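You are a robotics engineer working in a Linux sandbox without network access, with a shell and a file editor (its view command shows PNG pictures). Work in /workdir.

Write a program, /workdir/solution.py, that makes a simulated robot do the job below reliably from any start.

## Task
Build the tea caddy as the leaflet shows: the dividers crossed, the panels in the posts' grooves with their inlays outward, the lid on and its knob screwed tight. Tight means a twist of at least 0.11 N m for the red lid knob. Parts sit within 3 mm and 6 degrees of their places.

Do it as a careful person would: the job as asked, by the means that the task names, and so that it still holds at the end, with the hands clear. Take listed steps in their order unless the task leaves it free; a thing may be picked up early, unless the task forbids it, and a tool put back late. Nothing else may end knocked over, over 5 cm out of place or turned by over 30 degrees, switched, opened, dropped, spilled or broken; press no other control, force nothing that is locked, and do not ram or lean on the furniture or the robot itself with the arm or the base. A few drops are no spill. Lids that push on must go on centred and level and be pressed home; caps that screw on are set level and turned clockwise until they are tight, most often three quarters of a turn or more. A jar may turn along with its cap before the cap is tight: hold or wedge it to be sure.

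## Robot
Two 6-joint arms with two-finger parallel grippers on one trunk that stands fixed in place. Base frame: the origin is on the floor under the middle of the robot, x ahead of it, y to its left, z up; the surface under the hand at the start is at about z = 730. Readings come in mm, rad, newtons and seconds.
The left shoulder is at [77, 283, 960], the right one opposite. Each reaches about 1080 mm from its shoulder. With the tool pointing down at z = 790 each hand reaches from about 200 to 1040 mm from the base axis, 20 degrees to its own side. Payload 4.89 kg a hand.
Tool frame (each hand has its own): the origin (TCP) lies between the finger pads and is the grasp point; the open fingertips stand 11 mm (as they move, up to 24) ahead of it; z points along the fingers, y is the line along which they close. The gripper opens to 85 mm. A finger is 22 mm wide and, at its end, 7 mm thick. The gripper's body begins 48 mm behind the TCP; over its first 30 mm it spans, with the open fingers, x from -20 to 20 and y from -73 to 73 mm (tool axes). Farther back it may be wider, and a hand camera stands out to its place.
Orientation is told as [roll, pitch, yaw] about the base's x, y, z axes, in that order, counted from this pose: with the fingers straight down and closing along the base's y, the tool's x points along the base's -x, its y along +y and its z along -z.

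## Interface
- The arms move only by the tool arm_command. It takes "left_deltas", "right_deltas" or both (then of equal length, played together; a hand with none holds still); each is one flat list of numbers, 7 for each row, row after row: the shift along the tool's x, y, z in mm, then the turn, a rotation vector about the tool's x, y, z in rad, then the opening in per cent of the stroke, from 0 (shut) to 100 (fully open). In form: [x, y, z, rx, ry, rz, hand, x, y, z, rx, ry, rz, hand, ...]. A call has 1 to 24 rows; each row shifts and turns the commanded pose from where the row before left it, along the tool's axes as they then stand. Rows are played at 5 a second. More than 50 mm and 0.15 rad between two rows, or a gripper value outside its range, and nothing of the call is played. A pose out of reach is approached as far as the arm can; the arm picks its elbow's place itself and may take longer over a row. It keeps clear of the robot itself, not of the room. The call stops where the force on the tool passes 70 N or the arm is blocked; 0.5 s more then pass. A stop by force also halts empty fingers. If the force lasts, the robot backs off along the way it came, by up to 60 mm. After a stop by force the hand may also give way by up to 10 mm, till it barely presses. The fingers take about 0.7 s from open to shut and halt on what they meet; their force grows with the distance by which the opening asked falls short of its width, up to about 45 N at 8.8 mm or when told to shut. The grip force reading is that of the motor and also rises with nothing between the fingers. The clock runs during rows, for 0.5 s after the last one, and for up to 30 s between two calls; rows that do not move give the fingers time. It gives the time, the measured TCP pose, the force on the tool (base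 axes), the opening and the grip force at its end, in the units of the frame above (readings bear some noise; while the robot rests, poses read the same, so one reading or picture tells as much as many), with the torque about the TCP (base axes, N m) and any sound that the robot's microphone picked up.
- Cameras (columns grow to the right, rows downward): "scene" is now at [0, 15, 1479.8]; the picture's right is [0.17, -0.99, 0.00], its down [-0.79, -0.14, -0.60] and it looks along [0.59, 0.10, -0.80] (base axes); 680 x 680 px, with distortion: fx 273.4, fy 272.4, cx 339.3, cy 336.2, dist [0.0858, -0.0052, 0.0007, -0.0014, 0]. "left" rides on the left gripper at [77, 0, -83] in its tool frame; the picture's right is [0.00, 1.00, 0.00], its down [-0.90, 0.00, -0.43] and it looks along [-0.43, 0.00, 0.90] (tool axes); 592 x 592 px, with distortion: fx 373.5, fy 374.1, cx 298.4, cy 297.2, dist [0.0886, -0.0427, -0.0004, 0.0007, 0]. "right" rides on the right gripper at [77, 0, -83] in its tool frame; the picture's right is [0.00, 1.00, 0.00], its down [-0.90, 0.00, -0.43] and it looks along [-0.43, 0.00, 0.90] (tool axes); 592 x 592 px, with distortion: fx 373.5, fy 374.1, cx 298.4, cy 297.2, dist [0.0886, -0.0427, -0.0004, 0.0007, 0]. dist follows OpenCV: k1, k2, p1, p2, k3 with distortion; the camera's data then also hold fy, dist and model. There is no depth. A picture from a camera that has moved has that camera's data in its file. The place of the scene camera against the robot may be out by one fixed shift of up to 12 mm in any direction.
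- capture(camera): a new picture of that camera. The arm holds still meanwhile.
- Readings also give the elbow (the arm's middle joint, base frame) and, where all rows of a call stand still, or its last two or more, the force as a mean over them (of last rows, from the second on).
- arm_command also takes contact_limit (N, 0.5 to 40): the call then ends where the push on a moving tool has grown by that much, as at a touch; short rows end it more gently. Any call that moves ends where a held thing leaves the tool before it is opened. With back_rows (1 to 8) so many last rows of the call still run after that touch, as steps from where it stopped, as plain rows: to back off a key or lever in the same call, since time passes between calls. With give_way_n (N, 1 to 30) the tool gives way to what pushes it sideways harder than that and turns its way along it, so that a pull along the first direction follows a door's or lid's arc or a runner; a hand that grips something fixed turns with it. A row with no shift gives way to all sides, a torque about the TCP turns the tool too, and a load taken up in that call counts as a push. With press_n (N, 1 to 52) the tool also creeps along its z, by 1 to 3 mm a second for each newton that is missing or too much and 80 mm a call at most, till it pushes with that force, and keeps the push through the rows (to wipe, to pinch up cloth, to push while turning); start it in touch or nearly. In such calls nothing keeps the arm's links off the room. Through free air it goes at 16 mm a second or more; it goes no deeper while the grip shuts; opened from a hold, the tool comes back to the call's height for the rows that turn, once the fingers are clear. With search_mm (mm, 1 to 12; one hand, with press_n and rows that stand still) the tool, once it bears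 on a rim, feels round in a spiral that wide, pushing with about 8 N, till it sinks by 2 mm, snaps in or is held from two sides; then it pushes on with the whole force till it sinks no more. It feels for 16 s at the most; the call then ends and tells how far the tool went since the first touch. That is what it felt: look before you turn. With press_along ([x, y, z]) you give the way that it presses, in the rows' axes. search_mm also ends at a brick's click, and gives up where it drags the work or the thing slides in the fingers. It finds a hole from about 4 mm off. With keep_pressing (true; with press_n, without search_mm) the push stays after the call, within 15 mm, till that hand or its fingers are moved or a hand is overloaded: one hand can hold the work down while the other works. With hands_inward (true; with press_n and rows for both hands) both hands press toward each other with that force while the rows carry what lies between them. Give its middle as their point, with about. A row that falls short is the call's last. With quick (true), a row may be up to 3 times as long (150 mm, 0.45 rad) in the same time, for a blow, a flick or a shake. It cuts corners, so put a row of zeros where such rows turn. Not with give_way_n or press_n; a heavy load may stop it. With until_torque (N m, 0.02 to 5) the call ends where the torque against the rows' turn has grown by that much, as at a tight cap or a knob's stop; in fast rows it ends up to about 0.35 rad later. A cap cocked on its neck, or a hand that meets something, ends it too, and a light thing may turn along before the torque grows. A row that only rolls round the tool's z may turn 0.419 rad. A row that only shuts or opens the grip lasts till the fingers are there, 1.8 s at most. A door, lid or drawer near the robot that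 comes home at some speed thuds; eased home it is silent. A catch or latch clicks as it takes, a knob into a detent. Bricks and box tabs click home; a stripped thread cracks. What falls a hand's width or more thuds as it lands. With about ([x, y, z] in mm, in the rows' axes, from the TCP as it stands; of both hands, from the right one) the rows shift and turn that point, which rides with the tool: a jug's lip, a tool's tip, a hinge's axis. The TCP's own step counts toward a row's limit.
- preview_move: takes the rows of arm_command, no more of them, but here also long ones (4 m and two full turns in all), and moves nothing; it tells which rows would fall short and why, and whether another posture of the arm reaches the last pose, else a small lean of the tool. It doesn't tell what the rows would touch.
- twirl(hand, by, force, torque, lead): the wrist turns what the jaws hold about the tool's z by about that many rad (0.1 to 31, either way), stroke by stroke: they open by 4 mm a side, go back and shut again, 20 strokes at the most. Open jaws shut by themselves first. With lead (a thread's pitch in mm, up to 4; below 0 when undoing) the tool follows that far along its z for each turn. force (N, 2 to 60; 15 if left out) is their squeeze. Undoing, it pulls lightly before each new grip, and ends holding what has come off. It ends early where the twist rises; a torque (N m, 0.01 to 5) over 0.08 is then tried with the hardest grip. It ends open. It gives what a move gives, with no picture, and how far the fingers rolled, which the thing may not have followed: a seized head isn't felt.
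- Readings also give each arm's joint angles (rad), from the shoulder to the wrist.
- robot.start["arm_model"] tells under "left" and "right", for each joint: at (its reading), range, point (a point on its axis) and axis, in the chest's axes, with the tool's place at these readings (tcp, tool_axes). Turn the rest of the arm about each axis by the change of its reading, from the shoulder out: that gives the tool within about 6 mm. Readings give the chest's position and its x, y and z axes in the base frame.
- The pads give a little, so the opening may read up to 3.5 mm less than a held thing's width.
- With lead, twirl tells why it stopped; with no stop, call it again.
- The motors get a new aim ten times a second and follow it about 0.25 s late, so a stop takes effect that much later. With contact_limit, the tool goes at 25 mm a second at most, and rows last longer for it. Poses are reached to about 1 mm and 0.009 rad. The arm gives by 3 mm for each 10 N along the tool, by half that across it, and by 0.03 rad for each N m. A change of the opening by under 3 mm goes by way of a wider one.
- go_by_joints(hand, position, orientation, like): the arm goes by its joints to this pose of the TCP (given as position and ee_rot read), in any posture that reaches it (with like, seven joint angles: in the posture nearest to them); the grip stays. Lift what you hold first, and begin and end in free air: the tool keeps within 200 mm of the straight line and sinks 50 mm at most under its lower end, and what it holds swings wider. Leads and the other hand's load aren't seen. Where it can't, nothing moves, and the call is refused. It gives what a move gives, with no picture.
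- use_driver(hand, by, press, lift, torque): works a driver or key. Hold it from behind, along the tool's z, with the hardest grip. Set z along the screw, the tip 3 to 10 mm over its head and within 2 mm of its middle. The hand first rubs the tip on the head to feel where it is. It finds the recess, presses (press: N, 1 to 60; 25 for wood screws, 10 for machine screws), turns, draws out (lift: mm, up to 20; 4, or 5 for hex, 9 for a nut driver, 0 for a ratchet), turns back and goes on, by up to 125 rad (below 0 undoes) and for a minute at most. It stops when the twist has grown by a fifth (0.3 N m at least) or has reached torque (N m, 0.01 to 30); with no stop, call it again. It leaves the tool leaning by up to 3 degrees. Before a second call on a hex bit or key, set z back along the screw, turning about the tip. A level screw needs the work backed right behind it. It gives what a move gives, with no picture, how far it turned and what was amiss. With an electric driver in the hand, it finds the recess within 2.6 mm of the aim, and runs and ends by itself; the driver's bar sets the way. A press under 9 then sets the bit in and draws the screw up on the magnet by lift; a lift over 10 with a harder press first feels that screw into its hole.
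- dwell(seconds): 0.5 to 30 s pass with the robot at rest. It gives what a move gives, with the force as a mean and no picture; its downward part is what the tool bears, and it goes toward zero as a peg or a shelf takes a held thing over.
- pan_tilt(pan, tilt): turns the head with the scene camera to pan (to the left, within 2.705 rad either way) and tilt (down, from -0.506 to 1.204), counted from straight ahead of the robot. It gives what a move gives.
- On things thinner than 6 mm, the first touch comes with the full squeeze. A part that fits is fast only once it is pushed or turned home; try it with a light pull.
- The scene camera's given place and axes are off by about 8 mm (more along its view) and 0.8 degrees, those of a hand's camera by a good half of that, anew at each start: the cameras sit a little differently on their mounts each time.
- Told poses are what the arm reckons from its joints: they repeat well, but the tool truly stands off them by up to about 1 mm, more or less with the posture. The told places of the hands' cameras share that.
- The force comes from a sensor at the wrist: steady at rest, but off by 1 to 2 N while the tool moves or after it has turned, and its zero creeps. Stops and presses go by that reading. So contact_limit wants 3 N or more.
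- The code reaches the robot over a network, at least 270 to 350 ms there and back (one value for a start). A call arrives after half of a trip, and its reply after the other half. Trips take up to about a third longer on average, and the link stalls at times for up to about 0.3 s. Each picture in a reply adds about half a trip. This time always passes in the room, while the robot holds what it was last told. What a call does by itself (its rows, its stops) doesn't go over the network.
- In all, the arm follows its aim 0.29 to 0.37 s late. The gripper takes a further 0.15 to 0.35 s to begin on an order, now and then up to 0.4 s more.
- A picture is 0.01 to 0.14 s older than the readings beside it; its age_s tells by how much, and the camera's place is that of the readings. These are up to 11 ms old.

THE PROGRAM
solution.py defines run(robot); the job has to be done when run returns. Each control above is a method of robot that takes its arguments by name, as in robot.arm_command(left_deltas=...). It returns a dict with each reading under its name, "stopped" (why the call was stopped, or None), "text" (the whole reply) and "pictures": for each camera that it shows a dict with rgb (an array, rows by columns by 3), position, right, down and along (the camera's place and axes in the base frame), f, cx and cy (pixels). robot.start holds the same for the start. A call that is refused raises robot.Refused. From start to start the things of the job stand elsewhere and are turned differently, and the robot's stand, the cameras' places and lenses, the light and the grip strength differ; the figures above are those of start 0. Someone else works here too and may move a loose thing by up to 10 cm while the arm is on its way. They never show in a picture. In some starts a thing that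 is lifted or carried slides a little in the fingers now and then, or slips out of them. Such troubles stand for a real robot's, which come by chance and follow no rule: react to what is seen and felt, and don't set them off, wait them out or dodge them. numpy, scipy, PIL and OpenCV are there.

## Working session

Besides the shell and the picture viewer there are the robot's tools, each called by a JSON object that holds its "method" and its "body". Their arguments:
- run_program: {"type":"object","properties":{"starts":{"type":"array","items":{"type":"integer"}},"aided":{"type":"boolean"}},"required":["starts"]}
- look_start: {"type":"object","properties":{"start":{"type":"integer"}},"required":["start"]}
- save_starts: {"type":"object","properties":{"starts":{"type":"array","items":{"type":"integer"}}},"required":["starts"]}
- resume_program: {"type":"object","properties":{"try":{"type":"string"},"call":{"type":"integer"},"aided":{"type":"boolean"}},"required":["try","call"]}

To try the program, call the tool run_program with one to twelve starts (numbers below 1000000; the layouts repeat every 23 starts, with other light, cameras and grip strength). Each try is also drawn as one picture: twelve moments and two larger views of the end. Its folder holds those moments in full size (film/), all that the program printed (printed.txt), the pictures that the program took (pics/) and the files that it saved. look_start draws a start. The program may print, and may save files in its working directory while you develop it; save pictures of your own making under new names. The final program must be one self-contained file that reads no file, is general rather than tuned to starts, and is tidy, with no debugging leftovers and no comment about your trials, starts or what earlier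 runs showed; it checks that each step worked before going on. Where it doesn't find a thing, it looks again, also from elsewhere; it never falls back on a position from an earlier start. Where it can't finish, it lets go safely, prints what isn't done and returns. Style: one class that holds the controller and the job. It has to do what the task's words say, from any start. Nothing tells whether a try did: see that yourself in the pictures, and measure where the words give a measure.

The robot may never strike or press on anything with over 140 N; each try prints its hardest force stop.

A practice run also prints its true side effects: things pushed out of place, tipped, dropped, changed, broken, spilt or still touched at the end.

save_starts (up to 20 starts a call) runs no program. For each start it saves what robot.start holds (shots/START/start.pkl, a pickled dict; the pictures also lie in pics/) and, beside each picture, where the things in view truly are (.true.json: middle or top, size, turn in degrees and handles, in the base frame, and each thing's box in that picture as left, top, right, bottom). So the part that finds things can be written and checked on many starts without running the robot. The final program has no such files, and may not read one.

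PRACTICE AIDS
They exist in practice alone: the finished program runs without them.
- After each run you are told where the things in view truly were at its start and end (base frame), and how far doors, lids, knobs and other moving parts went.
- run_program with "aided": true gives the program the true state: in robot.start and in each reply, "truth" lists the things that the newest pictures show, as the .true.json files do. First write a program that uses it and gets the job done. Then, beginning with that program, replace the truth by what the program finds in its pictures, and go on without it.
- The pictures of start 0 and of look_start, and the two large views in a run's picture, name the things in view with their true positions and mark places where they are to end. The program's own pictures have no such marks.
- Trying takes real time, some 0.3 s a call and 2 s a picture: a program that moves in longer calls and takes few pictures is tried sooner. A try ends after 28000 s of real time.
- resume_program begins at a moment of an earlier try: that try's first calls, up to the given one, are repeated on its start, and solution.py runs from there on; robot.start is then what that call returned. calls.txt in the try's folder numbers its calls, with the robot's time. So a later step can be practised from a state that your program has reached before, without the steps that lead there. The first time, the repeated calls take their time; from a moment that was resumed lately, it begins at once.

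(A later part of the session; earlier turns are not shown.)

View /workdir/m1.png

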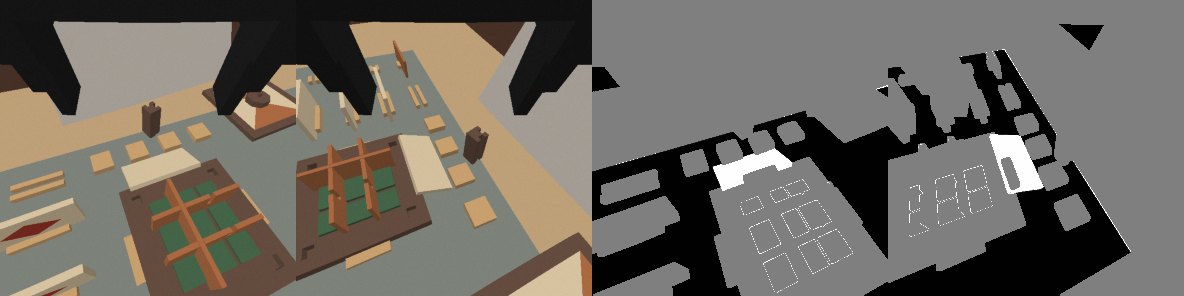

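```bash
cd /workdir; ls; wc -l src/*.py; cat mk.sh; ls runs | tail -20
```

```text
cal008.pkl
cal1.npy
cal2.npy
colours.pkl
core.py
dev.py
ed.py
exp.py
lg.sh
lib.py
m.py
m1.png
m2.png
m3.png
mk.sh
mock.py
mont.py
pics
rl.py
rp.py
runs
shots
solution.py
src
src_v1
src_v2
start0
t1.py
t10.py
t11.py
t12.py
t13.py
t14.py
t15.py
t16.py
t2.py
t3.py
t4.py
t5.py
t6.py
t7.py
t8.py
t9.py
tab.py
vis.py
  118 src/a_geo.py
  311 src/b_models.py
  124 src/c_pic.py
  131 src/d0_class.py
  249 src/d_eyes.py
  128 src/e_look.py
  140 src/f_plan.py
  329 src/g_job.py
  119 src/z_dbg.py
 1649 total
#!/bin/bash
cd /workdir/src; cat a_geo.py b_models.py c_pic.py d0_class.py d_eyes.py e_look.py f_plan.py g_job.py > ../core.py
cd ..; if [ "$1" = final ]; then cp core.py solution.py; else cat core.py src/z_dbg.py > solution.py; fi
010_start1
010_start4
011_start0
011_start1
011_start10
011_start11
011_start13
011_start14
011_start15
011_start2
011_start21
011_start3
011_start6
011_start7
012_start0
012_start10
012_start15
012_start21
012_start4
012_start7
```

```bash
cd /workdir; cat src/g_job.py
```

```text
    # ------------------------------------------------------------ handling

    def measure_held(self, by_base):
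        """See how the held part lies between the fingers."""
        part, view = self.held, self.look(by_base)
        part.pose, spin = self.tool @ part.first_grip, 0.04 * (part is self.lid)
        slid = self.track(part, view, (0.8, 0.3, 0.3, 0.003, 0.012, 0.002 + spin), (3, 0, 3, 0, 0.05, spin),
                          self.tool[:3, :3])
        part.grip = inv(self.tool) @ part.pose
        if slid:
            part.first_grip = part.grip
        return view

    def pick(self, move):
        """Look at the part once more from above, then grasp it."""
        part, self.opening = move.part, STROKE
        self.travel(part.pose @ move.reach)
        expected, part.sure, self.astray = part.pose, False, part
        self.track(part, self.look(), (1.5, 1.5, 0.3, 0.005, 0.005, 0.03), (3, 3, 0, 0, 0, 0.04))
        if not part.seen or gap_between(part.pose, expected)[0] > 6:
            part.pose = expected
            raise Mishap(f"the {part.kind} has moved")
        target = part.pose @ move.reach
        self.opening = min(move.width + 2 * FINGER_PLAY, STROKE)
        above = moved(target, Z * round(self.tool[2, 3] - target[2, 3]))
        self.glide([*tool_line(self.tool, above, self.side)] + [above] * 4)
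        self.approach(target)
        self.grip(0)
        if not -3.5 < self.gap - move.width < 2.5:
            self.grip(move.width + 2 * FINGER_PLAY)
            raise Mishap(f"the fingers missed the {part.kind}")
        part.width, part.grip, self.held = move.width, inv(move.grasp), part
        part.grip[[0, 2], 3] = (inv(self.tool) @ part.pose)[[0, 2], 3]
        part.first_grip = part.grip

    def approach(self, target):
        """Bring the open fingers down round a part, feeling for anything in their way."""
        depth = round(self.tool[2, 3] - target[2, 3])
        count = max(depth // 5, 1)
        shifts = np.round(np.outer(np.arange(1, count + 1) / count, -depth * Z)
                          + (target[:3, 3] - self.tool[:3, 3]) * (1, 1, 0))
        if self.play(moved(self.tool, shifts), contact_limit=7) and self.tool[2, 3] > target[2, 3] + 3:
            raise Mishap("the fingers met something on the way down")

    def drag(self, part):
        """Slide a part that cannot be grasped where it lies onto free ground."""
        path, self.opening = self.plan_drag(part), 0.0
        part.sure, self.astray = False, part
        self.travel(path[0])
        depth = round(self.tool[2, 3] - path[0, 2, 3])
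        if not self.lower([5] * (depth // 5 - 2) + [2] * 10, 4):
            raise Mishap(f"the fingertips missed the {part.kind}")
        shifts = path[:, :3, 3] - path[0, :3, 3]
        self.play(moved(self.tool, shifts), press_n=5)
        part.pose = moved(part.pose, shifts[-1])
        self.get_clear()

    def height_over(self, goal):
        """How far the held part's lowest point is above the goal's."""
        boxes = self.held.shape.boxes
        return heights(self.held.pose @ boxes)[0].min() - heights(goal @ boxes)[0].min()

    def align(self, goal, height, tries=4):
        """Put the held part's lower end over the goal, trading half degrees against millimetres."""
        part, aim = self.held, moved(goal, height * Z)
        keys = CORNERS * np.minimum(part.shape.half, (50, 50, np.inf))
        keys = keys[np.argsort(keys @ goal[2, :3])[:4]]
        for _ in range(tries):
            turns = np.round(turn_of(aim @ inv(part.pose)) / TURN_STEP) + grid(*[(-1, 0, 1)] * 3)
            turns = np.vstack([np.zeros(3), turns * TURN_STEP])
            poses = moved(self.tool, turn=turns) @ part.grip
            errors = placed(aim, keys) - placed(poses, keys)
            shifts = np.round(errors.mean(1))
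            shifts[0] = 0
            left = (errors - shifts[:, None]) * (1, 1, 0.15)
            costs = np.sqrt(dot(left, left).mean(1)) + 10 * norm(turn_of(aim @ inv(poses)), axis=1)
            costs[0] -= 0.1
            best = costs.argmin()
            if best == 0:
                break
            self.glide(tool_line(self.tool, moved(self.tool, shifts[best], turns[best]), self.side))

    def sink(self, goal, height, limit):
        """Go down to a height over the goal, slowly at both ends; return whether it was stopped."""
        depth = round(self.height_over(goal) - height)
        fast = max(depth - 8, 0) // 3
        steps = [1] * min(depth, 6) + [3] * fast + [1] * (depth - 6 - 3 * fast)
        return bool(steps) and self.lower(steps, limit)

    def enter(self, aim, gate, below, view, by_base=True):
        """Take the held part past a narrow opening, gate mm over its goal, and on to below.

        aim gives that goal from the newest view, which is also returned.
        """
        for hop in HOPS:
            goal = aim(view)
            self.align(moved(goal, goal[:3, :2] @ hop), gate + 2.5)
            if not self.sink(goal, below, 5) or self.height_over(goal) < gate - 2.5:
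                return view
            self.rise(3)
            view = self.measure_held(by_base)
        raise Mishap(f"the {self.held.kind} does not go in")

    def bring(self, goal, height, by_base):
        """Carry the held part to a height over the goal; return the view from there."""
        self.travel(goal @ inv(self.held.grip))
        self.measure_held(by_base)
        self.align(goal, self.height_over(goal), tries=1)
        depth = round(self.height_over(goal) - height)
        if self.lower([5] * (depth // 5) + [depth % 5], 7):
            raise Mishap(f"the {self.held.kind} met something on the way down")
        return self.measure_held(by_base)

    def seat(self, goal):
        """Lower the held part until it bears on its seat."""
        for limit in (5, 8, 12):
            self.sink(goal, -5, limit)
            if self.height_over(goal) < 1.2:
                break
        if not -4 < self.height_over(goal) < 2.5:
            raise Mishap(f"the {self.held.kind} does not reach its seat")

    def release(self):
        part, self.held = self.held, None
        self.grip(part.width + 2 * FINGER_PLAY)
        self.get_clear()
        self.grip(STROKE)

    def put_down(self, rest):
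        """Leave the held part on the table or, on its end, in a rack."""
        part = self.held
        if part.kind in RACKS and abs(rest[2, 0]) > 0.7:
            self.enter(lambda _: rest, RAIL_HEIGHT, 0, self.bring(rest, RAIL_HEIGHT + 5, False), False)
            self.seat(rest)
        else:
            self.travel(rest @ inv(part.grip))
            depth = round(self.height_over(rest))
            if not self.lower([5] * (depth // 5 - 2) + [2] * 12, 7) or self.height_over(rest) > 20:
                raise Mishap(f"the {part.kind} does not come to rest")
        self.release()
        part.pose = rest

    def put_aside(self):
        """Put the held part down wherever the present grasp allows."""
        part = self.held
        rests, grasp = self.rests(part), inv(part.grip)
        costs = self.strain(rests @ grasp) + self.random.uniform(0, 0.5, len(rests))
        for rest in rests[np.argsort(costs)[:np.isfinite(costs).sum()]]:
            if self.has_room(part, rest, grasp, part.width, 1.5):
                return self.put_down(rest)
        raise Mishap(f"there is no place to put the {part.kind} down")

    def withdraw(self):
        """Let go of what is held, on whatever lies below it, and take the hand away."""
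        if self.held:
            self.lower([4] * int((self.held.pose[2, 3] - SURFACE) / 4 + 2), 6)
            self.release()
        if self.leaflet.pose is not None:
            self.get_clear()
        self.park()

    # ------------------------------------------------------------ the job

    def across_slots(self, view, goal):
        """Where an upper divider must start, to meet the slots of the lower ones as they stand."""
        ends = []
        for part in self.parts:
            if part.kind == "divider" and part.step and not part.step.crossing:
                part.pose = part.goal
                self.fit(part, [view], (0.7, 0.3, 0.1, 0.015, 0.002, 0.004), axes=part.pose[:3, :3],
                         radii=(4, 2, 2))
                slots = placed(inv(goal) @ part.pose, np.array([(-19, 0, 0), (19, 0, 0)]))
                ends.append(slots[abs(slots[:, 1]).argmin(), :2])
        (x0, y0), (x1, y1) = ends
        return goal @ frame(((x0 + x1) / 2, (y0 + y1) / 2, 0), Z * 0.6 * (y1 - y0) / (x1 - x0))

    def insert(self, goal, step):
        """Take the held part through the step's openings, or just straighten it if it is in."""
        distance, angle = gap_between(self.held.pose, goal)
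        if distance < 8 and angle < 0.3 and abs(self.height_over(goal)) < 2:
            self.rise(2)
            self.measure_held(True)
            self.align(goal, 2)
        else:
            view = self.bring(goal, step.gates[0] + 5, True)
            for gate, below in zip(step.gates, step.gates[1:]):
                view = self.enter(lambda view: self.across_slots(view, goal), gate, below + 2.5, view)
            self.enter(lambda _: goal, step.gates[-1], 1, view)
        self.seat(goal)
        self.release()

    def knob_seat(self, turn):
        return frame(placed(self.lid.pose, KNOB_SEAT[None])[0], turn_of(turn))

    def start_thread(self, goal):
        """Set the held knob on the stud; it has taken once the lid hangs from it."""
        lid = self.lid
        view = self.bring(self.knob_seat(goal), THREAD + 9, False)
        for hop in HOPS[::2]:
            self.fit(lid, [view], (1, 1, 0.5, 0.003, 0.003, 0.01), radii=(5, 3, 2))
            resting = lid.pose = frame([*lid.pose[:2, 3], lid.goal[2, 3]], turn_of(lid.pose) * Z)
            thread = moved(self.knob_seat(goal), THREAD * Z)
            self.align(moved(thread, [*1.5 * hop, 0]), 5)
            self.sink(thread, -4, 5)
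            self.rise(5)
            self.settle(lid, [self.look()], (1, 1, 3, 0.02, 0.02, 0.02), (1, 1, 2, 0.03, 0.03, 0.03), count=900)
            hangs, lid.pose = lid.pose[2, 3] > resting[2, 3] + 2.2, resting
            if hangs:
                return self.lower([1] * 10, 5)
            view = self.measure_held(False)
        raise Mishap("the knob does not take on its stud")

    def screw_on(self, goal):
        """Set the held knob on the lid's stud, turn it until it is tight and return its seat."""
        self.start_thread(goal)
        self.held, upright = None, self.tool
        for _ in range(6):
            self.reading = self.robot.twirl(hand=self.hand, by=9, force=20, torque=TWIST, lead=PITCH)
            self.opening = self.gap
            if "torque" in (self.reading["stopped"] or ""):
                self.get_clear()
                return self.knob_seat(goal)
            shift = np.round(upright[:3, 3] - self.tool[:3, 3]) * (1, 1, 0)
            self.glide([moved(self.tool, shift, np.cross(self.tool[:3, 2], upright[:3, 2]))])
        raise Mishap("the knob does not get tight")

    def sits(self, part, goal):
        distance, angle = gap_between(part.pose, goal)
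        if part is self.knob:
            angle = 0
        return part.seen and distance < (1.2 if part.kind == "divider" else 2) and angle < 3.5 * DEGREE

    def check(self, part, goal):
        """See that the part sits at its goal; if that is in doubt, look again from two sides."""
        part.pose = goal
        self.track(part, self.look(by_base=True), (1, 1, 0.4, 0.01, 0.01, 0.03), (2, 2, 1, 0.02, 0.02, 0.08))
        if not self.sits(part, goal):
            part.pose = goal
            self.settle(part, self.side_views(part, 200), (2, 2, 2, 0.04, 0.04, 0.08),
                        (2, 2, 2, 0.05, 0.05, 0.1), count=600)
        if not self.sits(part, goal):
            raise Mishap(f"the {part.kind} does not sit right")

    def choose(self, step):
        """The parts that may serve for the step; one that has strayed onto the base comes first."""
        astray = self.astray
        if astray and not astray.sure:
            self.find(astray)
        loose = [part for part in self.parts
                 if part.kind == step.kind and not part.step and part.pose is not None]
        if not loose:
            self.look_round()
            raise Mishap(f"no {step.kind} was in sight")
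        on_base = [part for part in loose if gap_between(part.pose, self.base.pose)[0] < 130]
        return on_base or loose

    def advance(self, step):
        """One move toward the step's end: a closer look, a change of grasp or the fitting itself."""
        self.get_clear()
        if self.held:
            return self.put_aside()
        parts = self.choose(step)
        move = self.plan(parts, self.base.pose @ step.poses)
        part = move.part if move else parts[0]
        if not part.sure:
            return self.find(part)
        if not move:
            return self.drag(part)
        self.pick(move)
        if not move.final:
            return self.put_down(move.target)
        if part is self.knob:
            self.check(part, self.screw_on(move.target))
        else:
            self.insert(move.target, step)
            self.check(part, move.target)
        part.step, part.goal, self.astray = step, move.target, None

    def done(self, step):
        return any(part.step is step for part in self.parts)

    def install(self, step):
        """Do one step of the leaflet, through as many moves and mishaps as it takes."""
        mishaps = 0
        for _ in range(25):
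            try:
                self.advance(step)
            except (Mishap, self.robot.Refused) as mishap:
                print(f"{step.name}: {mishap}")
                mishaps += 1
            if self.done(step):
                return
            if mishaps > 5:
                break
        raise Mishap(f"gave up on {step.name}")

    def square_lid(self):
        """Tightening the knob may turn the lid along; if so, lift it by its boss and set it back."""
        lid, knob = self.lid, self.knob
        lid.shape = Record(**vars(lid.shape))
        lid.shape.boxes = np.vstack([lid.shape.boxes, frame(KNOB_SEAT) @ knob.shape.boxes])
        knob.pose = None
        try:
            self.check(lid, lid.goal)
        except Mishap:
            step, lid.step, lid.sure = lid.step, None, lid.seen
            self.install(step)

    def build(self):
        self.find_board()
        views = self.circle_base() + self.sweep()
        self.calibrate(views)
        self.take_stock(views)
        for step in STEPS:
            self.install(step)
        self.square_lid()

    def run(self):
        for work in (self.build, self.withdraw):
            try:
                work()
            except (Mishap, self.robot.Refused) as mishap:
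                print(f"Stopped: {mishap}")
        undone = [step.name for step in STEPS if not self.done(step)]
        print("Not done: " + ", ".join(undone) if undone else "The caddy is built.")


def run(robot):
    CaddyBuilder(robot).run()
```

```bash
cd /workdir; cat src/a_geo.py src/b_models.py
```

```text
"""Build the tea caddy of the leaflet with one arm and the camera on its hand.

Every thing is a box model with a 4x4 pose in the robot's base frame (mm, rad). Things are found
by their colours and measured by their edges; grasps are searched against the same models.
"""
from itertools import islice, product
from types import SimpleNamespace as Record

import cv2
import numpy as np
from numpy.linalg import inv, norm
from scipy.spatial.transform import Rotation

X, Y, Z = np.eye(3)
QUARTER = np.pi / 2
DEGREE = np.pi / 180


# ---------------------------------------------------------------- geometry

def frame(at=(0, 0, 0), turn=(0, 0, 0)):
    """Poses from places and rotation vectors; either may be a stack."""
    at, turn = np.broadcast_arrays(np.asarray(at, float), np.asarray(turn, float))
    pose = np.tile(np.eye(4), at.shape[:-1] + (1, 1))
    turns = Rotation.from_rotvec(turn.reshape(-1, 3).copy()).as_matrix()
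    pose[..., :3, :3] = turns.reshape(at.shape + (3,))
    pose[..., :3, 3] = at
    return pose


def spins(axis, count):
    """Turns about an axis in even steps round the circle."""
    return frame(turn=np.outer(np.arange(count) * 2 * np.pi / count, axis))


def products(first, second):
    """Every pose of one stack followed by every pose of another."""
    return (np.reshape(first, (-1, 1, 4, 4)) @ np.reshape(second, (-1, 4, 4))).reshape(-1, 4, 4)


def turn_of(matrix):
    return Rotation.from_matrix(matrix[..., :3, :3]).as_rotvec()


def placed(pose, points):
    return points @ np.swapaxes(pose[..., :3, :3], -1, -2) + pose[..., None, :3, 3]


def moved(pose, shift=(0, 0, 0), turn=(0, 0, 0)):
    """A pose shifted, and turned about its own origin, along the base's axes."""
    result = frame(pose[..., :3, 3] + shift, turn)
    result[..., :3, :3] = result[..., :3, :3] @ pose[..., :3, :3]
    return result


def gap_between(first, second):
    """Distance and angle from one pose to another."""
    return norm(first[:3, 3] - second[:3, 3]), norm(turn_of(inv(first) @ second))


def unit(vectors):
    return vectors / (norm(vectors, axis=-1, keepdims=True) + 1e-9)


def dot(first, second):
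    return (first * second).sum(-1)


def grid(*values):
    return np.stack(np.meshgrid(*values, indexing="ij"), -1).reshape(-1, len(values)).astype(float)


def box(*spans):
    """The map from the cube -1..1 onto a box; a span is (low, high) or a half size."""
    low, high = np.array([(-s, s) if np.isscalar(s) else sorted(s) for s in spans], float).T
    return frame((low + high) / 2) @ np.diag([*(high - low) / 2, 1])


CORNERS = grid((-1, 1), (-1, 1), (-1, 1))


def heights(boxes):
    """Lowest and highest z of each box."""
    half = abs(boxes[..., 2, :3]).sum(-1)
    return boxes[..., 2, 3] - half, boxes[..., 2, 3] + half


def inside(boxes, points):
    return (abs(placed(inv(boxes), points)) < 1).all(-1).any(0)


def beyond(spans, points):
    """How far points lie outside a rectangle; below 0 within it."""
    return (abs(points[..., :2] - np.mean(spans, 1)) - np.ptp(spans, 1) / 2).max(-1)


def hidden(boxes, eye, points):
    """Which points lie behind or well inside a box as seen from the eye."""
    to_cube, core = inv(boxes), 1 - 0.25 / norm(boxes[:, None, :3, :3], axis=2)
    start = placed(to_cube, points)
    way = placed(to_cube, eye[None]) - start + 1e-12
    one, other = (-core - start) / way, (core - start) / way
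    enter, leave = np.minimum(one, other).max(-1), np.maximum(one, other).min(-1)
    return ((leave > np.maximum(enter, 0)) & (enter < 1)).any(0)


def clearance(first, second, most=20.0):
    """Least gap between two sets of boxes, by separating axes; below 0 where they overlap."""
    size = [norm(boxes[:, :3, :3], axis=(1, 2)) for boxes in (first, second)]
    apart = norm(first[:, None, :3, 3] - second[:, :3, 3], axis=-1)
    i, j = np.nonzero(apart < size[0][:, None] + size[1] + most)
    a, b = np.swapaxes(first[i, :3, :3], 1, 2), np.swapaxes(second[j, :3, :3], 1, 2)
    axes = unit(np.hstack([a, b, np.cross(a[:, :, None], b[:, None]).reshape(-1, 9, 3)]))
    spread = abs(axes @ np.swapaxes(np.hstack([a, b]), 1, 2)).sum(-1)
    gaps = abs(dot(axes, (first[i, :3, 3] - second[j, :3, 3])[:, None])) - spread
    return np.where(spread > 0.1, gaps, -np.inf).max(1).min(initial=most)


# ---------------------------------------------------------------- models of the things

# Each colour from light to shade: logarithms of green, red / green and blue / green, less the board's.
COLOURS = {
    "board": [(0.05, 0, 0), (-0.45, 0.01, -0.02)],
    "pale": [(0.5, 0.11, -0.12), (0.2, 0.16, -0.18), (-0.25, 0.19, -0.23)],
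    "paper": [(0.4, 0.08, -0.03), (0.05, 0.1, -0.05)],
    "dark": [(-0.45, 0.26, -0.12), (-0.8, 0.32, -0.19), (-1.2, 0.38, -0.27), (-1.8, 0.37, -0.25)],
    "green": [(-0.22, -0.16, -0.15), (-0.33, -0.28, -0.23)],
    "orange": [(-0.03, 0.4, -0.3), (-0.4, 0.47, -0.38), (-0.8, 0.52, -0.45)],
    "red": [(-0.45, 0.69, -0.18), (-0.8, 0.8, -0.25), (-1.3, 0.9, -0.35)],
    "yellow": [(0, 0.22, -0.7), (-0.7, 0.3, -0.8)],
    "black": [(-1, 0.04, -0.02), (-1.7, 0.07, -0.04)],
}
BEVEL = 0.15


def line(start, end, least=8, step=6.0):
    """Rows of a point and the direction there; short edges get more than their share."""
    start, end = np.asarray(start, float), np.asarray(end, float)
    count = least + int(norm(end - start) / step)
    points = start + np.outer((np.arange(count) + 0.5) / count, end - start)
    return np.hstack([points, np.tile(unit(end - start), (count, 1))])


def loop(corners):
    return np.vstack([line(a, b) for a, b in zip(corners, np.roll(corners, 1, 0))])


def square(half, z, x=0, y=0):
    return loop(placed(spins(Z, 4), np.array([[half, half, z]]))[:, 0] + (x, y, 0))


def ring(radius, z):
    around = spins(Z, max(8, int(3 * radius)))
    return np.hstack([around[:, :3, 0] * radius + z * Z, around[:, :3, 1]])


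def drum(radius, span):
    """Four boxes that together nearly fill a cylinder."""
    return list(spins(Z, 8)[:4] @ box(0.92 * radius, 0.38 * radius, span))


def ridges(boxes):
    """The outer edges of a body made of boxes."""
    boxes, found = np.array(boxes), []
    for solid, axis in product(boxes, range(3)):
        along, *across = np.roll(solid[:3, :3].T, -axis, 0)
        sides = grid((-1, 1), (-1, 1))
        outward = sides @ unit(np.array(across))
        for middle, out in zip(solid[:3, 3] + sides @ across, outward):
            edge = line(middle - along, middle + along)
            filled = sum(inside(boxes, edge[:, :3] + 0.05 * way) for way in outward)
            found.append(edge[filled == 1] - [*BEVEL * out, 0, 0, 0])
    return np.vstack(found)


def skin(profile):
    """Where a turned body of (radius, z) corners may show its outline.

    Rows of a point, the direction of the outline there and the normals on its two sides.
    """
    corners = np.insert(np.array(profile, float), 1, 0, axis=1)
    normals, rows = np.cross(Y, unit(np.diff(corners, axis=0))), []
    for corner, below, above in zip(corners[1:], normals, normals[1:]):
        rows.append([corner, Y, below, above])
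    for start, end, normal in zip(corners, corners[1:], normals):
        sides = placed(spins(Z, 144)[[1, -1]], normal[None])[:, 0]
        rows += [[row[:3], row[3:], *sides] for row in line(start, end, 1, 1.3)]
    return placed(spins(Z, 72), np.reshape(rows, (-1, 3))).reshape(-1, 12)


def model(boxes, edges=(), spots=(), curved=np.zeros((0, 12)), hues=(), **more):
    """spots: pairs of a colour and the points that show it, the most telling first.

    hues: further colours that the thing may seem to have.
    """
    colours = [list(COLOURS).index(name) for name, points in spots for _ in points]
    hues = np.isin(list(COLOURS), [*hues, *dict(spots)])
    return Record(boxes=np.array(boxes), edges=np.vstack([np.zeros((0, 6)), *edges]), curved=curved,
                  spots=np.vstack([np.zeros((0, 3))] + [points for _, points in spots]),
                  colours=np.array(colours, int), hues=hues, **more)


def base_model():
    """The caddy's base. The middle of its top face is the origin of the whole jig."""
    spans = (-48, -21.75), (-16.25, 16.25), (21.75, 48)
    pads = [box(a, b, (0, 5)) for a in spans for b in spans]
    plate = [box(80, 80, (-16, 0))]
    edges = ridges(plate + pads)
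    holes = [square(6.25, 0, x, y) for x, y in grid((-60, 60), (-60, 60))]
    felt = (-44, -26, -11, 11, 26, 44)
    rim = placed(spins(Z, 4), grid((55, 76), (-76, -40, 0, 40), [0])).reshape(-1, 3)
    return model(plate + pads, [edges[edges[:, 2] > -1], *holes],
                 [("green", grid(felt, felt, [5])), ("dark", rim)])


BOARD_TOP, TABLE_TOP, RAIL_HEIGHT = -16.0, -25.0, 9.0
BOARD, TABLE = ((-400, 400), (-110, 190)), ((-660, 524), (-182, 420))
RACK_ROWS = (-65, 3, 71, 139)
RACKS = {"divider": Record(x=-325, length=12, gap=3.2, width=11),
         "panel": Record(x=-185, length=35, gap=4.2, width=12)}


def jig_model():
    """The table and the work board with its chocks, racks and sockets."""
    board = box(*BOARD, (TABLE_TOP, BOARD_TOP))
    fittings = list(spins(Z, 4) @ box((80, 90.5), 25, (BOARD_TOP, BOARD_TOP + 7)))
    fittings += [frame((x, 145, BOARD_TOP)) @ box(16, 16, (0, 11)) for x in (-90, -30, 30, 90)]
    for rack, y, side in product(RACKS.values(), RACK_ROWS, (-1, 1)):
        rail = box(rack.length, (side * rack.gap, side * rack.width), (0, RAIL_HEIGHT))
        fittings.append(frame((rack.x, y, BOARD_TOP)) @ rail)
    return model([box(*TABLE, (TABLE_TOP - 30, TABLE_TOP)), board, *fittings])


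def leaflet_model():
    """A sheet that leans back from the middle of its foot line."""
    lean = frame(turn=-27 * DEGREE * X)
    face = placed(lean, grid((-200, -130, -60, 0, 60, 130, 200), [0], (8, 60, 140, 220, 285)))
    around = np.vstack([grid(np.linspace(-200, 200, 9), [-10], [0]), grid((-225, 225), (0, 20, 40), [0])])
    return model([lean @ box(225, (-5, 10), (0, 305)), box(225, (0, 193), (0, 2))],
                 spots=[("paper", face), ("pale", around)])


FLIPS = frame(turn=np.pi * np.array([0 * X, X, Y, Z]))
UP = dict(zip(("z", "-z", "x", "-x", "y", "-y"),
              frame(turn=QUARTER * np.array([0 * X, 2 * X, -Y, Y, X, -X]))))
# A part is found with one of its rests up, as it is or as an alike; it is put down on its stands.
PLATE_RESTS = {"rests": ("z", "y"), "stands": ("z", "-z", "y", "-y")}


def divider_model():
    """Slots up; x runs along it and y through it."""
    prongs = (-55.5, -22), (-16, 16), (22, 55.5)
    boxes = [box(55.5, 2.5, (-20, -0.4))] + [box(span, 2.5, (-0.4, 20)) for span in prongs]
    return model(boxes, [ridges(boxes)],
                 [("orange", grid((0, -53, -38, 38, 53), [0], (0, -17, -8, 8, 17)))], hues=("dark",),
                 half=np.array([55.5, 2.5, 20]), alike=FLIPS[:2], **PLATE_RESTS)


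def panel_model():
    """The inlay is on the -y face."""
    boxes = [box(54.5, 3.5, 28)]
    inlay = loop(np.array([(32.3, -3.5, 0), (0, -3.5, 17), (-32.3, -3.5, 0), (0, -3.5, -17)]))
    spots = np.vstack([grid((0, -20, 20), [0], (24, -24)), grid((-42, 42, -52, 52), [0], (0, -25, 25))])
    return model(boxes, [ridges(boxes), inlay], [("pale", spots)], hues=("dark", "red", "orange"),
                 half=np.array([54.5, 3.5, 28]), alike=FLIPS[[0, 3]], **PLATE_RESTS)


def post_model():
    """Tenon down, grooves in the +x and +y faces."""
    body = (-23, 33)
    boxes = [box((-11, 5), (-11, 5), body), box((3.9, 11), (3.9, 11), body), box(6, 6, (-33, -23)),
             box((5, 11), (-11, -3.9), body), box((-11, -3.9), (5, 11), body)]
    spots = np.vstack([grid([0], [0], (0, -30)), grid((-8.5, 8.5), (-8.5, 8.5), (-20, -3, 14, 30))])
    return model(boxes, [ridges(boxes)], [("dark", spots)],
                 half=np.array([11, 11, 33]), alike=products(FLIPS[:2], spins(Z, 4)), rests=("z", "x"),
                 stands=("z", "x", "-x", "y", "-y"))


def lid_model():
    """Cream triangles toward +x and -x; the stud's tip is the top."""
    plate = [box(75, 75, (-10.75, -2)), box(48.5, 48.5, (-17.5, -10.75))]
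    seams = [line((18 * a, 18 * b, -2), (60 * a, 60 * b, -2)) for a, b in grid((-1, 1), (-1, 1))]
    wedge = np.array([(45, 0, -2), (56, 0, -2), (56, 48, -2), (56, -48, -2), (36, 28, -2), (36, -28, -2)])
    wedges = placed(spins(Z, 4), wedge)
    rim = placed(spins(Z, 4), grid([67], (-67, -20, 20), [-2])).reshape(-1, 3)
    return model(plate + drum(22, (-2, 9.5)) + [box(2.5, 2.5, (9.5, 17.5))],
                 [ridges(plate[:1]), square(60, -2), ring(21.8, 9.3), *seams],
                 [("dark", [(16, 0, 9.5), *rim]), ("pale", np.vstack(wedges[::2])),
                  ("orange", np.vstack(wedges[1::2]))],
                 half=np.array([75, 75, 17.5]), alike=FLIPS[:1], rests=("z",), stands=("z",))


def knob_model():
    """Foot down."""
    profile = [(0, -14.9), (11, -14.9), (11, -12.3), (8.5, -9), (8.5, -6), (15, -1), (15, 9), (12, 13),
               (6, 14.8), (0, 15)]
    spots = np.vstack([[(0, 0, 3), (0, 0, 13)], ring(12.5, 4)[::5, :3], ring(7, -13)[::5, :3]])
    boxes = drum(15, (-1, 9)) + drum(12, (-3.3, 13)) + drum(8.5, (-15, 14)) + drum(11, (-15, -12.3))
    return model(boxes, [ring(3.3, -15)], [("red", spots)], skin(profile),
                 half=np.array([15, 15, 15]), alike=FLIPS[:1], rests=("z", "-z", "x"), stands=("z", "x"))


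BASE, JIG, LEAFLET = base_model(), jig_model(), leaflet_model()
PARTS = {"lid": lid_model(), "panel": panel_model(), "divider": divider_model(),
         "post": post_model(), "knob": knob_model()}
KNOB_SEAT = 26.0 * Z                              # the tight knob's middle in the lid's frame
THREAD, PITCH = 4.0, 1.0                          # how far the knob screws down, and its lead


def leaflet_step(name, kind, place, turn, alike, gates=()):
    """A part's poses on the base, and how high above them it must pass narrow openings."""
    poses = frame(turn=turn * QUARTER * Z) @ frame(place) @ alike
    return Record(name=name, kind=kind, poses=poses, gates=gates, crossing=len(gates) > 1)


STEPS = (
    [leaflet_step("a lower divider", "divider", (0, 19, 20), turn, FLIPS[[0, 3]], [5]) for turn in (0, 2)]
    + [leaflet_step("an upper divider", "divider", (0, 19, 20), turn, FLIPS[1:3], [40, 20, 5])
       for turn in (1, 3)]
    + [leaflet_step("a post", "post", (-60, -60, 23), turn, FLIPS[:1], [10]) for turn in range(4)]
    + [leaflet_step("a panel", "panel", (0, -60, 28), turn, FLIPS[[0, 2]], [56]) for turn in (2, 0, 1, 3)]
    + [leaflet_step("the lid", "lid", (0, 0, 66.75), 0, FLIPS[[0, 3]], [7]),
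       leaflet_step("the knob", "knob", 66.75 * Z + KNOB_SEAT, 0, spins(Z, 24))])


# ---------------------------------------------------------------- model of the robot

DOWN = frame(turn=np.pi * Y)
CAMERA = frame((77, 0, -83), -25.5 * DEGREE * Y) @ frame(turn=QUARTER * Z)
STROKE = 85.0


def fingertip(gap):
    """How far the fingertips stand ahead of the TCP."""
    return 23.6 - 57.15 * (1 - np.cos(np.arcsin(gap / 114.3 - 0.11)))


def finger_boxes(gap):
    tip, half = fingertip(gap), gap / 2
    finger = np.array([box(11, (half, half + 7.5), (tip - 19, tip)),
                       box(11, (half, half + 14), (tip - 38, tip - 19)),
                       box(14, (half, half + 31), (tip - 58, tip - 38)),
                       box(20, (0, 63 + gap / 8), (-78, -48))])
    return products(spins(Z, 2), finger)


HAND_BOXES = np.array([box(38, 38, (-150, -66)), box(45, 45, (-295, -150)),
                       box((-56, -30), 17, (-105, -66)), CAMERA @ box(23, 23, (-32, 1))])


def arm_at(tools, side):
    """The places of the arm's joints for TCP poses, and whether it can take them."""
    shoulder = np.array([60, 420 * side, 960.0])
    fingers, thumb = tools[..., :3, 2], tools[..., :3, 0]
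    wrist = tools[..., :3, 3] - 242 * fingers
    out = wrist - shoulder
    radius = np.maximum(norm(out[..., :2], axis=-1), 135)
    heading = np.arctan2(out[..., 1], out[..., 0]) + side * np.arcsin(134 / radius)
    ahead = np.stack([np.cos(heading), np.sin(heading), 0 * heading], -1)
    across = np.cross(Z, ahead)
    link = np.cross(fingers, across)
    knuckle = wrist - 100 * unit(link)
    cuff = knuckle + 134 * side * across
    reach = norm(cuff - shoulder, axis=-1)
    rise = (np.arctan2(cuff[..., 2] - shoulder[2], dot(cuff - shoulder, ahead))
            + np.arccos(np.clip((425 ** 2 - 392 ** 2 + reach ** 2) / (850 * reach), -1, 1)))
    elbow = shoulder + 425 * (np.cos(rise)[..., None] * ahead + np.sin(rise)[..., None] * Z)
    roll = np.arctan2(dot(np.cross(link, thumb), fingers), -dot(link, thumb))
    able = ((reach < 810) & (reach > 160) & (radius > 260) & (rise < QUARTER + 0.55)
            & (abs(roll) < 167 * DEGREE) & (norm(link, axis=-1) > 0.4))
    return Record(joints=(wrist, knuckle, cuff, elbow), heading=heading, roll=roll, reach=reach, able=able)


def link_boxes(tool, side):
    """Boxes round the wrist and the forearm."""
    joints, boxes = arm_at(tool, side).joints, []
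    for start, end in zip(joints, joints[1:]):
        way = unit(end - start)
        swing = np.cross(X, way)
        turn = unit(swing) * np.arctan2(norm(swing), way[0])
        boxes.append(frame(start, turn) @ box((-50, norm(end - start) + 50), 50, 50))
    return np.array(boxes)


def lean_of(tools):
    return np.arccos(np.clip(-tools[..., 2, 2], -1, 1))


def tool_line(start, end, side):
    """Poses in row-sized steps from start to end, the wrist rolling the way that it can."""
    def flat(tool):
        tilt = unit(np.cross(-Z, tool[:3, 2])) * lean_of(tool)
        arm = arm_at(tool, side)
        yaw, near = turn_of(frame(turn=-tilt) @ tool @ DOWN)[2], arm.heading + arm.roll
        return np.array([*tool[:3, 3], *tilt[:2], near + (yaw - near + np.pi) % (2 * np.pi) - np.pi])

    a, b = flat(start), flat(end)
    count = int(max(norm((b - a)[:3]) / 42, norm((b - a)[3:]) / 0.125)) + 1
    steps = np.linspace(a, b, count + 1)[1:]
    return frame(steps[:, :3], steps[:, 3:] * (1, 1, 0)) @ frame(turn=steps[:, 5:] * Z) @ DOWN


def grips(width, closings, anchors, final=(), bite=8.0, angles=spins(Y, 24)):
    """Grasps of one width: the TCP in the part's frame, from all round each closing line.

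    The anchor lies between the pads, bite mm behind the fingertips. Only the anchors named in
    final serve to fit the part; all of them serve to move it or to turn it over.
    """
    around = products(closings, angles) @ frame((bite - fingertip(width)) * Z)
    return [Record(pose=frame(anchor) @ pose, width=width, final=index in final, anchor=np.array(anchor))
            for index, anchor in enumerate(anchors) for pose in around]


def plate_grips(half):
    edge = grid((0, -15, 15, -30, 30, -45, 45), [0], (half[2] - 9, 9 - half[2]))
    return (grips(2 * half[1], spins(Z, 2), edge, final=(0, 1), angles=spins(Y, 48))
            + grips(2 * half[2], UP["y"] @ spins(Z, 2), grid((0, -25, 25, -48, 48), [0], [0]), bite=0))


GRIPS = {
    "divider": plate_grips(PARTS["divider"].half),
    "panel": plate_grips(PARTS["panel"].half),
    "post": (grips(22, spins(Z, 4), grid([0], [0], (22, 5, -12)), final=[0], bite=10)
             + grips(66, UP["y"] @ spins(Z, 2), [(0, 0, 0)])),
    "lid": grips(44, spins(Z, 24), [(0, 0, 4)], final=[0], bite=3.5, angles=DOWN),
    "knob": grips(30, spins(Z, 24), [(0, 0, 4)], final=[0]),
}
```

```bash
cd /workdir; cat src/c_pic.py src/d0_class.py
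```

```text
# ---------------------------------------------------------------- pictures

def project(view, points):
    lens = view.lens
    seen = (points - view.pose[:3, 3]) @ view.pose[:3, :3]
    depth = np.maximum(seen[..., 2], 1)
    x, y = seen[..., 0] / depth, seen[..., 1] / depth
    k1, k2, p1, p2, k3 = lens.dist
    r = np.minimum(x * x + y * y, 2)
    bend = 1 + r * (k1 + r * (k2 + r * k3))
    return np.stack([lens.f * (x * bend + 2 * p1 * x * y + p2 * r + 2 * p2 * x * x) + lens.cx,
                     lens.fy * (y * bend + 2 * p2 * x * y + p1 * r + 2 * p1 * y * y) + lens.cy], -1)


def in_picture(view, pixels, border=4):
    return ((pixels > border) & (pixels < np.array(view.image.shape[1::-1]) - border - 1)).all(-1)


def sample(image, pixels):
    return cv2.remap(image, pixels.astype(np.float32), None, cv2.INTER_LINEAR,
                     borderMode=cv2.BORDER_REPLICATE)


def smooth(view):
    return cv2.GaussianBlur(view.image.astype(np.float32), (0, 0), 0.7)


def tint(rgb):
    red, green, blue = np.moveaxis(np.log(rgb.astype(np.float32) + 4), -1, 0)
    return np.stack([green, red - green, blue - green], -1)


def colour_votes(image, board_tint):
    """For each colour and each second pixel: from -1, surely not it, to 1.

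    A pixel whose red is clipped may be redder than it shows, and glare counts as pale.
    """
    def misfit(shade):
        errors = tints - shade[:, None, None]
        errors[1, clipped] = np.maximum(errors[1, clipped], 0)
        return (errors ** 2).sum(0)

    small = cv2.GaussianBlur(image, (0, 0), 0.9)[::2, ::2]
    spread, clipped = np.float32([0.22, 0.05, 0.055]), small[..., 0] > 246
    tints = np.moveaxis((tint(small) - board_tint) / spread, -1, 0).copy()
    misfits = [np.min([misfit(shade) for shade in np.float32(shades) / spread], 0)
               for shades in COLOURS.values()]
    likely = (1 + np.array(misfits) / 4) ** -3.5
    votes = np.clip(2.5 * likely / (likely.max(0) + 1e-3) - 1, -1, 1)
    glare = clipped & (small[..., 1] > 222)
    votes[:, glare] = [[{"pale": 1, "paper": 0}.get(name, -1)] for name in COLOURS]
    return votes.astype(np.float16)


def covered(view, boxes, grow=3):
    """Mask, at half size, of the pixels that the boxes cover."""
    mask = np.zeros(view.votes.shape[1:], np.uint8)
    points = placed(boxes, grid(*[(-1, 0, 1)] * 3))
    ahead = (points - view.pose[:3, 3]) @ view.pose[:3, 2] > 10
    for pixels, use in zip(np.clip(project(view, points) / 2, -3000, 3000).astype(np.int32), ahead):
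        if use.sum() > 2:
            cv2.fillConvexPoly(mask, cv2.convexHull(pixels[use]), 1)
    return cv2.dilate(mask, np.ones((grow, grow), np.uint8)) > 0


def cast_votes(shape, poses, view, votes, spots=slice(None)):
    """The votes for the shape's spots at each pose."""
    pixels = project(view, placed(poses, shape.spots[spots]))
    cells = np.clip(pixels / 2 + 0.5, 0, np.array(votes.shape[:0:-1]) - 1).astype(int)
    return votes[shape.colours[spots], cells[..., 1], cells[..., 0]] * np.float32(in_picture(view, pixels))


def colour_score(shape, poses, polls, spots=slice(None)):
    """How well the polls, pairs of a view and its votes, show the shape at each pose: 1 at best."""
    cast = np.array([cast_votes(shape, poses, *poll, spots) for poll in polls])
    return cast.sum((0, 2)) / (abs(cast).sum((0, 2)) + 0.4 * cast.shape[2])


def coverage(shape, poses, polls):
    """How much of the pictures the shape's colours explain at each pose."""
    total = 0
    for view, votes in polls:
        sight = ((view.pose[:3, 3] - poses[:, None, :3, 3]) @ poses[:, :3, :3])[:, 0]
        size = abs(unit(sight)) @ (1 / shape.half)
        total = total + size * cast_votes(shape, poses, view, votes).mean(1)
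    return total


def edge_pixels(view, poses, edges):
    """Where edge points fall in the picture, and the normals of the edges there."""
    pixels = project(view, placed(poses, edges[:, :3]))
    along = unit(project(view, placed(poses, edges[:, :3] + 0.2 * edges[:, 3:])) - pixels)
    return pixels, along[..., ::-1] * (-1, 1)


def contrast(one_side, other_side):
    """The step between two colours, 1 for a clear edge."""
    return norm(one_side - other_side, axis=-1) / (4 + 0.05 * norm(one_side + other_side, axis=-1))


def edge_score(view, image, poses, edges, width=1.0):
    """For each pose, the edge points that the picture bears out, less a toll for every point."""
    if not len(edges):
        return np.zeros(len(poses))
    pixels, normals = edge_pixels(view, poses, edges)
    step = contrast(sample(image, pixels + width * normals), sample(image, pixels - width * normals))
    return (step / (step + 0.6) - 0.35).sum(-1)


def nearest_edges(image, pixels, normals, radius):
    """Offset along each normal to the best edge within the radius, and the trust in it."""
    offsets = np.arange(-radius - 1, radius + 1.1, 0.5)
    across = pixels[:, None] + offsets[:, None] * normals[:, None]
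    along = normals[:, None, ::-1] * (-1, 1)
    profile = sum(sample(image, across + k * along) for k in (-1, 0, 1)) / 3
    slope = norm(profile[:, 2:] - profile[:, :-2], axis=-1)
    before, here, after, offsets = slope[:, :-2], slope[:, 1:-1], slope[:, 2:], offsets[2:-2]
    strength = np.minimum(2 * contrast(profile[:, 3:-1], profile[:, 1:-3]), 2)
    strength *= (here >= before) & (here >= after)
    best = np.arange(len(pixels)), (strength * np.exp(-(offsets / radius) ** 2)).argmax(1)
    peak = 0.25 * (before - after)[best] / np.minimum((before - 2 * here + after)[best], -1e-6)
    return offsets[best[1]] + np.clip(peak, -0.5, 0.5), np.clip(strength[best] - 0.2, 0, 1)


# ---------------------------------------------------------------- the controller and the job

SURFACE = 730.0                                   # about the table's height
SWAY = (0.3, 0.3, 0.3, 0.001, 0.001, 0.001)       # error of a camera's told pose
TURN_STEP = 0.5 * DEGREE                          # the arm takes whole millimetres and half degrees
FINGER_PLAY = 7.0                                 # between an open finger and the part
SKEWS = (0.22, -0.22)                             # rad, by which shutting fingers may turn a part
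TWIST = 0.17                                      # N m, to tighten the knob
HOPS = [0.12 * k ** 0.75 * np.array([np.cos(2.4 * k), np.sin(2.4 * k)]) for k in range(22)]   # a spiral


class Mishap(Exception):
    """A step did not go as planned."""


class CaddyBuilder:
    def __init__(self, robot):
        self.robot, self.reading = robot, robot.start
        self.random = np.random.default_rng(0)
        self.side, self.opening, self.held, self.astray = 1, STROKE, None, None
        self.mount, self.bias = np.zeros(6), np.zeros((2, 3))
        self.board_tint = np.array([4.85, -0.02, -0.07])
        self.base = Record(shape=BASE, pose=None)
        self.leaflet = Record(shape=LEAFLET, pose=None)
        self.parts = [Record(kind=kind, shape=shape, pose=None, sure=False, step=None)
                      for kind, shape in PARTS.items() for _ in range(1 if kind in ("lid", "knob") else 4)]
        self.lid, self.knob = self.parts[0], self.parts[-1]

    # ------------------------------------------------------------ moving

    @property
    def hand(self):
        return "left" if self.side > 0 else "right"

    @property
    def gap(self):
        return float(np.clip(self.reading[self.hand + "_finger_gap"], 0, STROKE))

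    @property
    def told_tool(self):
        turn = Rotation.from_euler("xyz", self.reading[self.hand + "_ee_rot"]).as_rotvec()
        return frame(self.reading[self.hand + "_position"], turn) @ DOWN

    @property
    def tool(self):
        """The TCP's pose, set right by the last picture."""
        return moved(self.told_tool, *self.bias)

    def play(self, poses, **options):
        """Lead the TCP through the poses; return why the arm stopped short, or None."""
        start = self.tool
        steps = inv(np.array([start, *poses[:-1]])) @ np.array(poses)
        rows = np.column_stack([steps[:, :3, 3], turn_of(steps),
                                np.full(len(steps), 100 * self.opening / STROKE)])
        for first in range(0, len(rows), 24):
            deltas = {self.hand + "_deltas": rows[first:first + 24].ravel().tolist()}
            self.reading = self.robot.arm_command(**deltas, **options)
            if self.reading["stopped"]:
                break
        if self.held:
            self.held.pose = self.tool @ self.held.grip
            if self.gap < 0.6 * self.held.width:
                part, self.held = self.held, None
                part.pose = frame([*start[:2, 3], self.base.pose[2, 3]], turn_of(part.pose))
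                raise Mishap(f"the {part.kind} slipped out of the fingers")
        return self.reading["stopped"]

    def glide(self, poses):
        """A move through free air."""
        stopped = self.play(poses)
        if stopped:
            raise Mishap(stopped)

    def grip(self, opening):
        self.opening = float(np.clip(opening, 0, STROKE))
        self.play([self.tool])

    def rise(self, height):
        count = int(height // 30) + 1
        self.glide(moved(self.tool, np.outer(np.ceil(np.arange(1, count + 1) * height / count), Z)))

    def lower(self, steps, limit):
        """Go down by these steps, in whole millimetres; return whether something was touched."""
        return bool(self.play(moved(self.tool, -np.outer(np.cumsum(steps), Z)), contact_limit=limit))

    def load(self):
        """The boxes of the hand and of what it holds, in the tool's frame."""
        held = [self.held.grip @ self.held.shape.boxes] if self.held else []
        return np.vstack([finger_boxes(self.gap), finger_boxes(self.opening), HAND_BOXES, *held])

    def lifted(self, tools):
        """The poses, raised where need be so that hand and load pass over every part."""
        tops = heights(self.solids(self.leaflet, self.held))[1]
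        ceiling = max(tops.max(), self.base.pose[2, 3] + 55) + 18
        lowest = heights(tools[..., None, :, :] @ self.load())[0].min(-1)
        return moved(tools, np.maximum(ceiling - lowest, 0)[..., None] * Z)

    def passable(self, tools):
        leaflet, load = self.leaflet.pose @ LEAFLET.boxes, self.load()
        return all(clearance(np.vstack([tool @ load, link_boxes(tool, self.side)]), leaflet) > 4
                   for tool in tools)

    def get_clear(self):
        height = self.lifted(self.tool)[2, 3] - self.tool[2, 3]
        if height > 3:
            self.rise(height)

    def travel(self, goal):
        """Go up, then over everything to above the goal, round the leaflet if need be."""
        self.get_clear()
        end = self.lifted(goal)
        middle = tool_line(self.tool, end, self.side)
        middle = middle[len(middle) // 2]
        detours = [[moved(middle, self.base.pose[:3, :3] @ (0, -aside, up))]
                   for aside, up in ((60, 0), (130, 0), (130, 120), (220, 120))]
        for detour in [[]] + detours:
            stations = [self.tool, *detour, end]
            path = self.lifted(np.vstack([tool_line(a, b, self.side)
                                          for a, b in zip(stations, stations[1:])]))
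            if self.passable(path[:-1]):
                ahead = [self.tool, *path]
                return self.glide(np.vstack([tool_line(a, b, self.side) for a, b in zip(ahead, path)]))
        raise Mishap("there is no free way past the leaflet")

    def park(self):
        """Lift the hand and draw it back to its own side."""
        self.opening = STROKE
        high = moved(self.tool, Z * max(0, 1080 - self.tool[2, 3]))
        rest = frame((450, 420 * self.side, 1080)) @ DOWN
        self.glide([*tool_line(self.tool, high, self.side), *tool_line(high, rest, self.side)])
```

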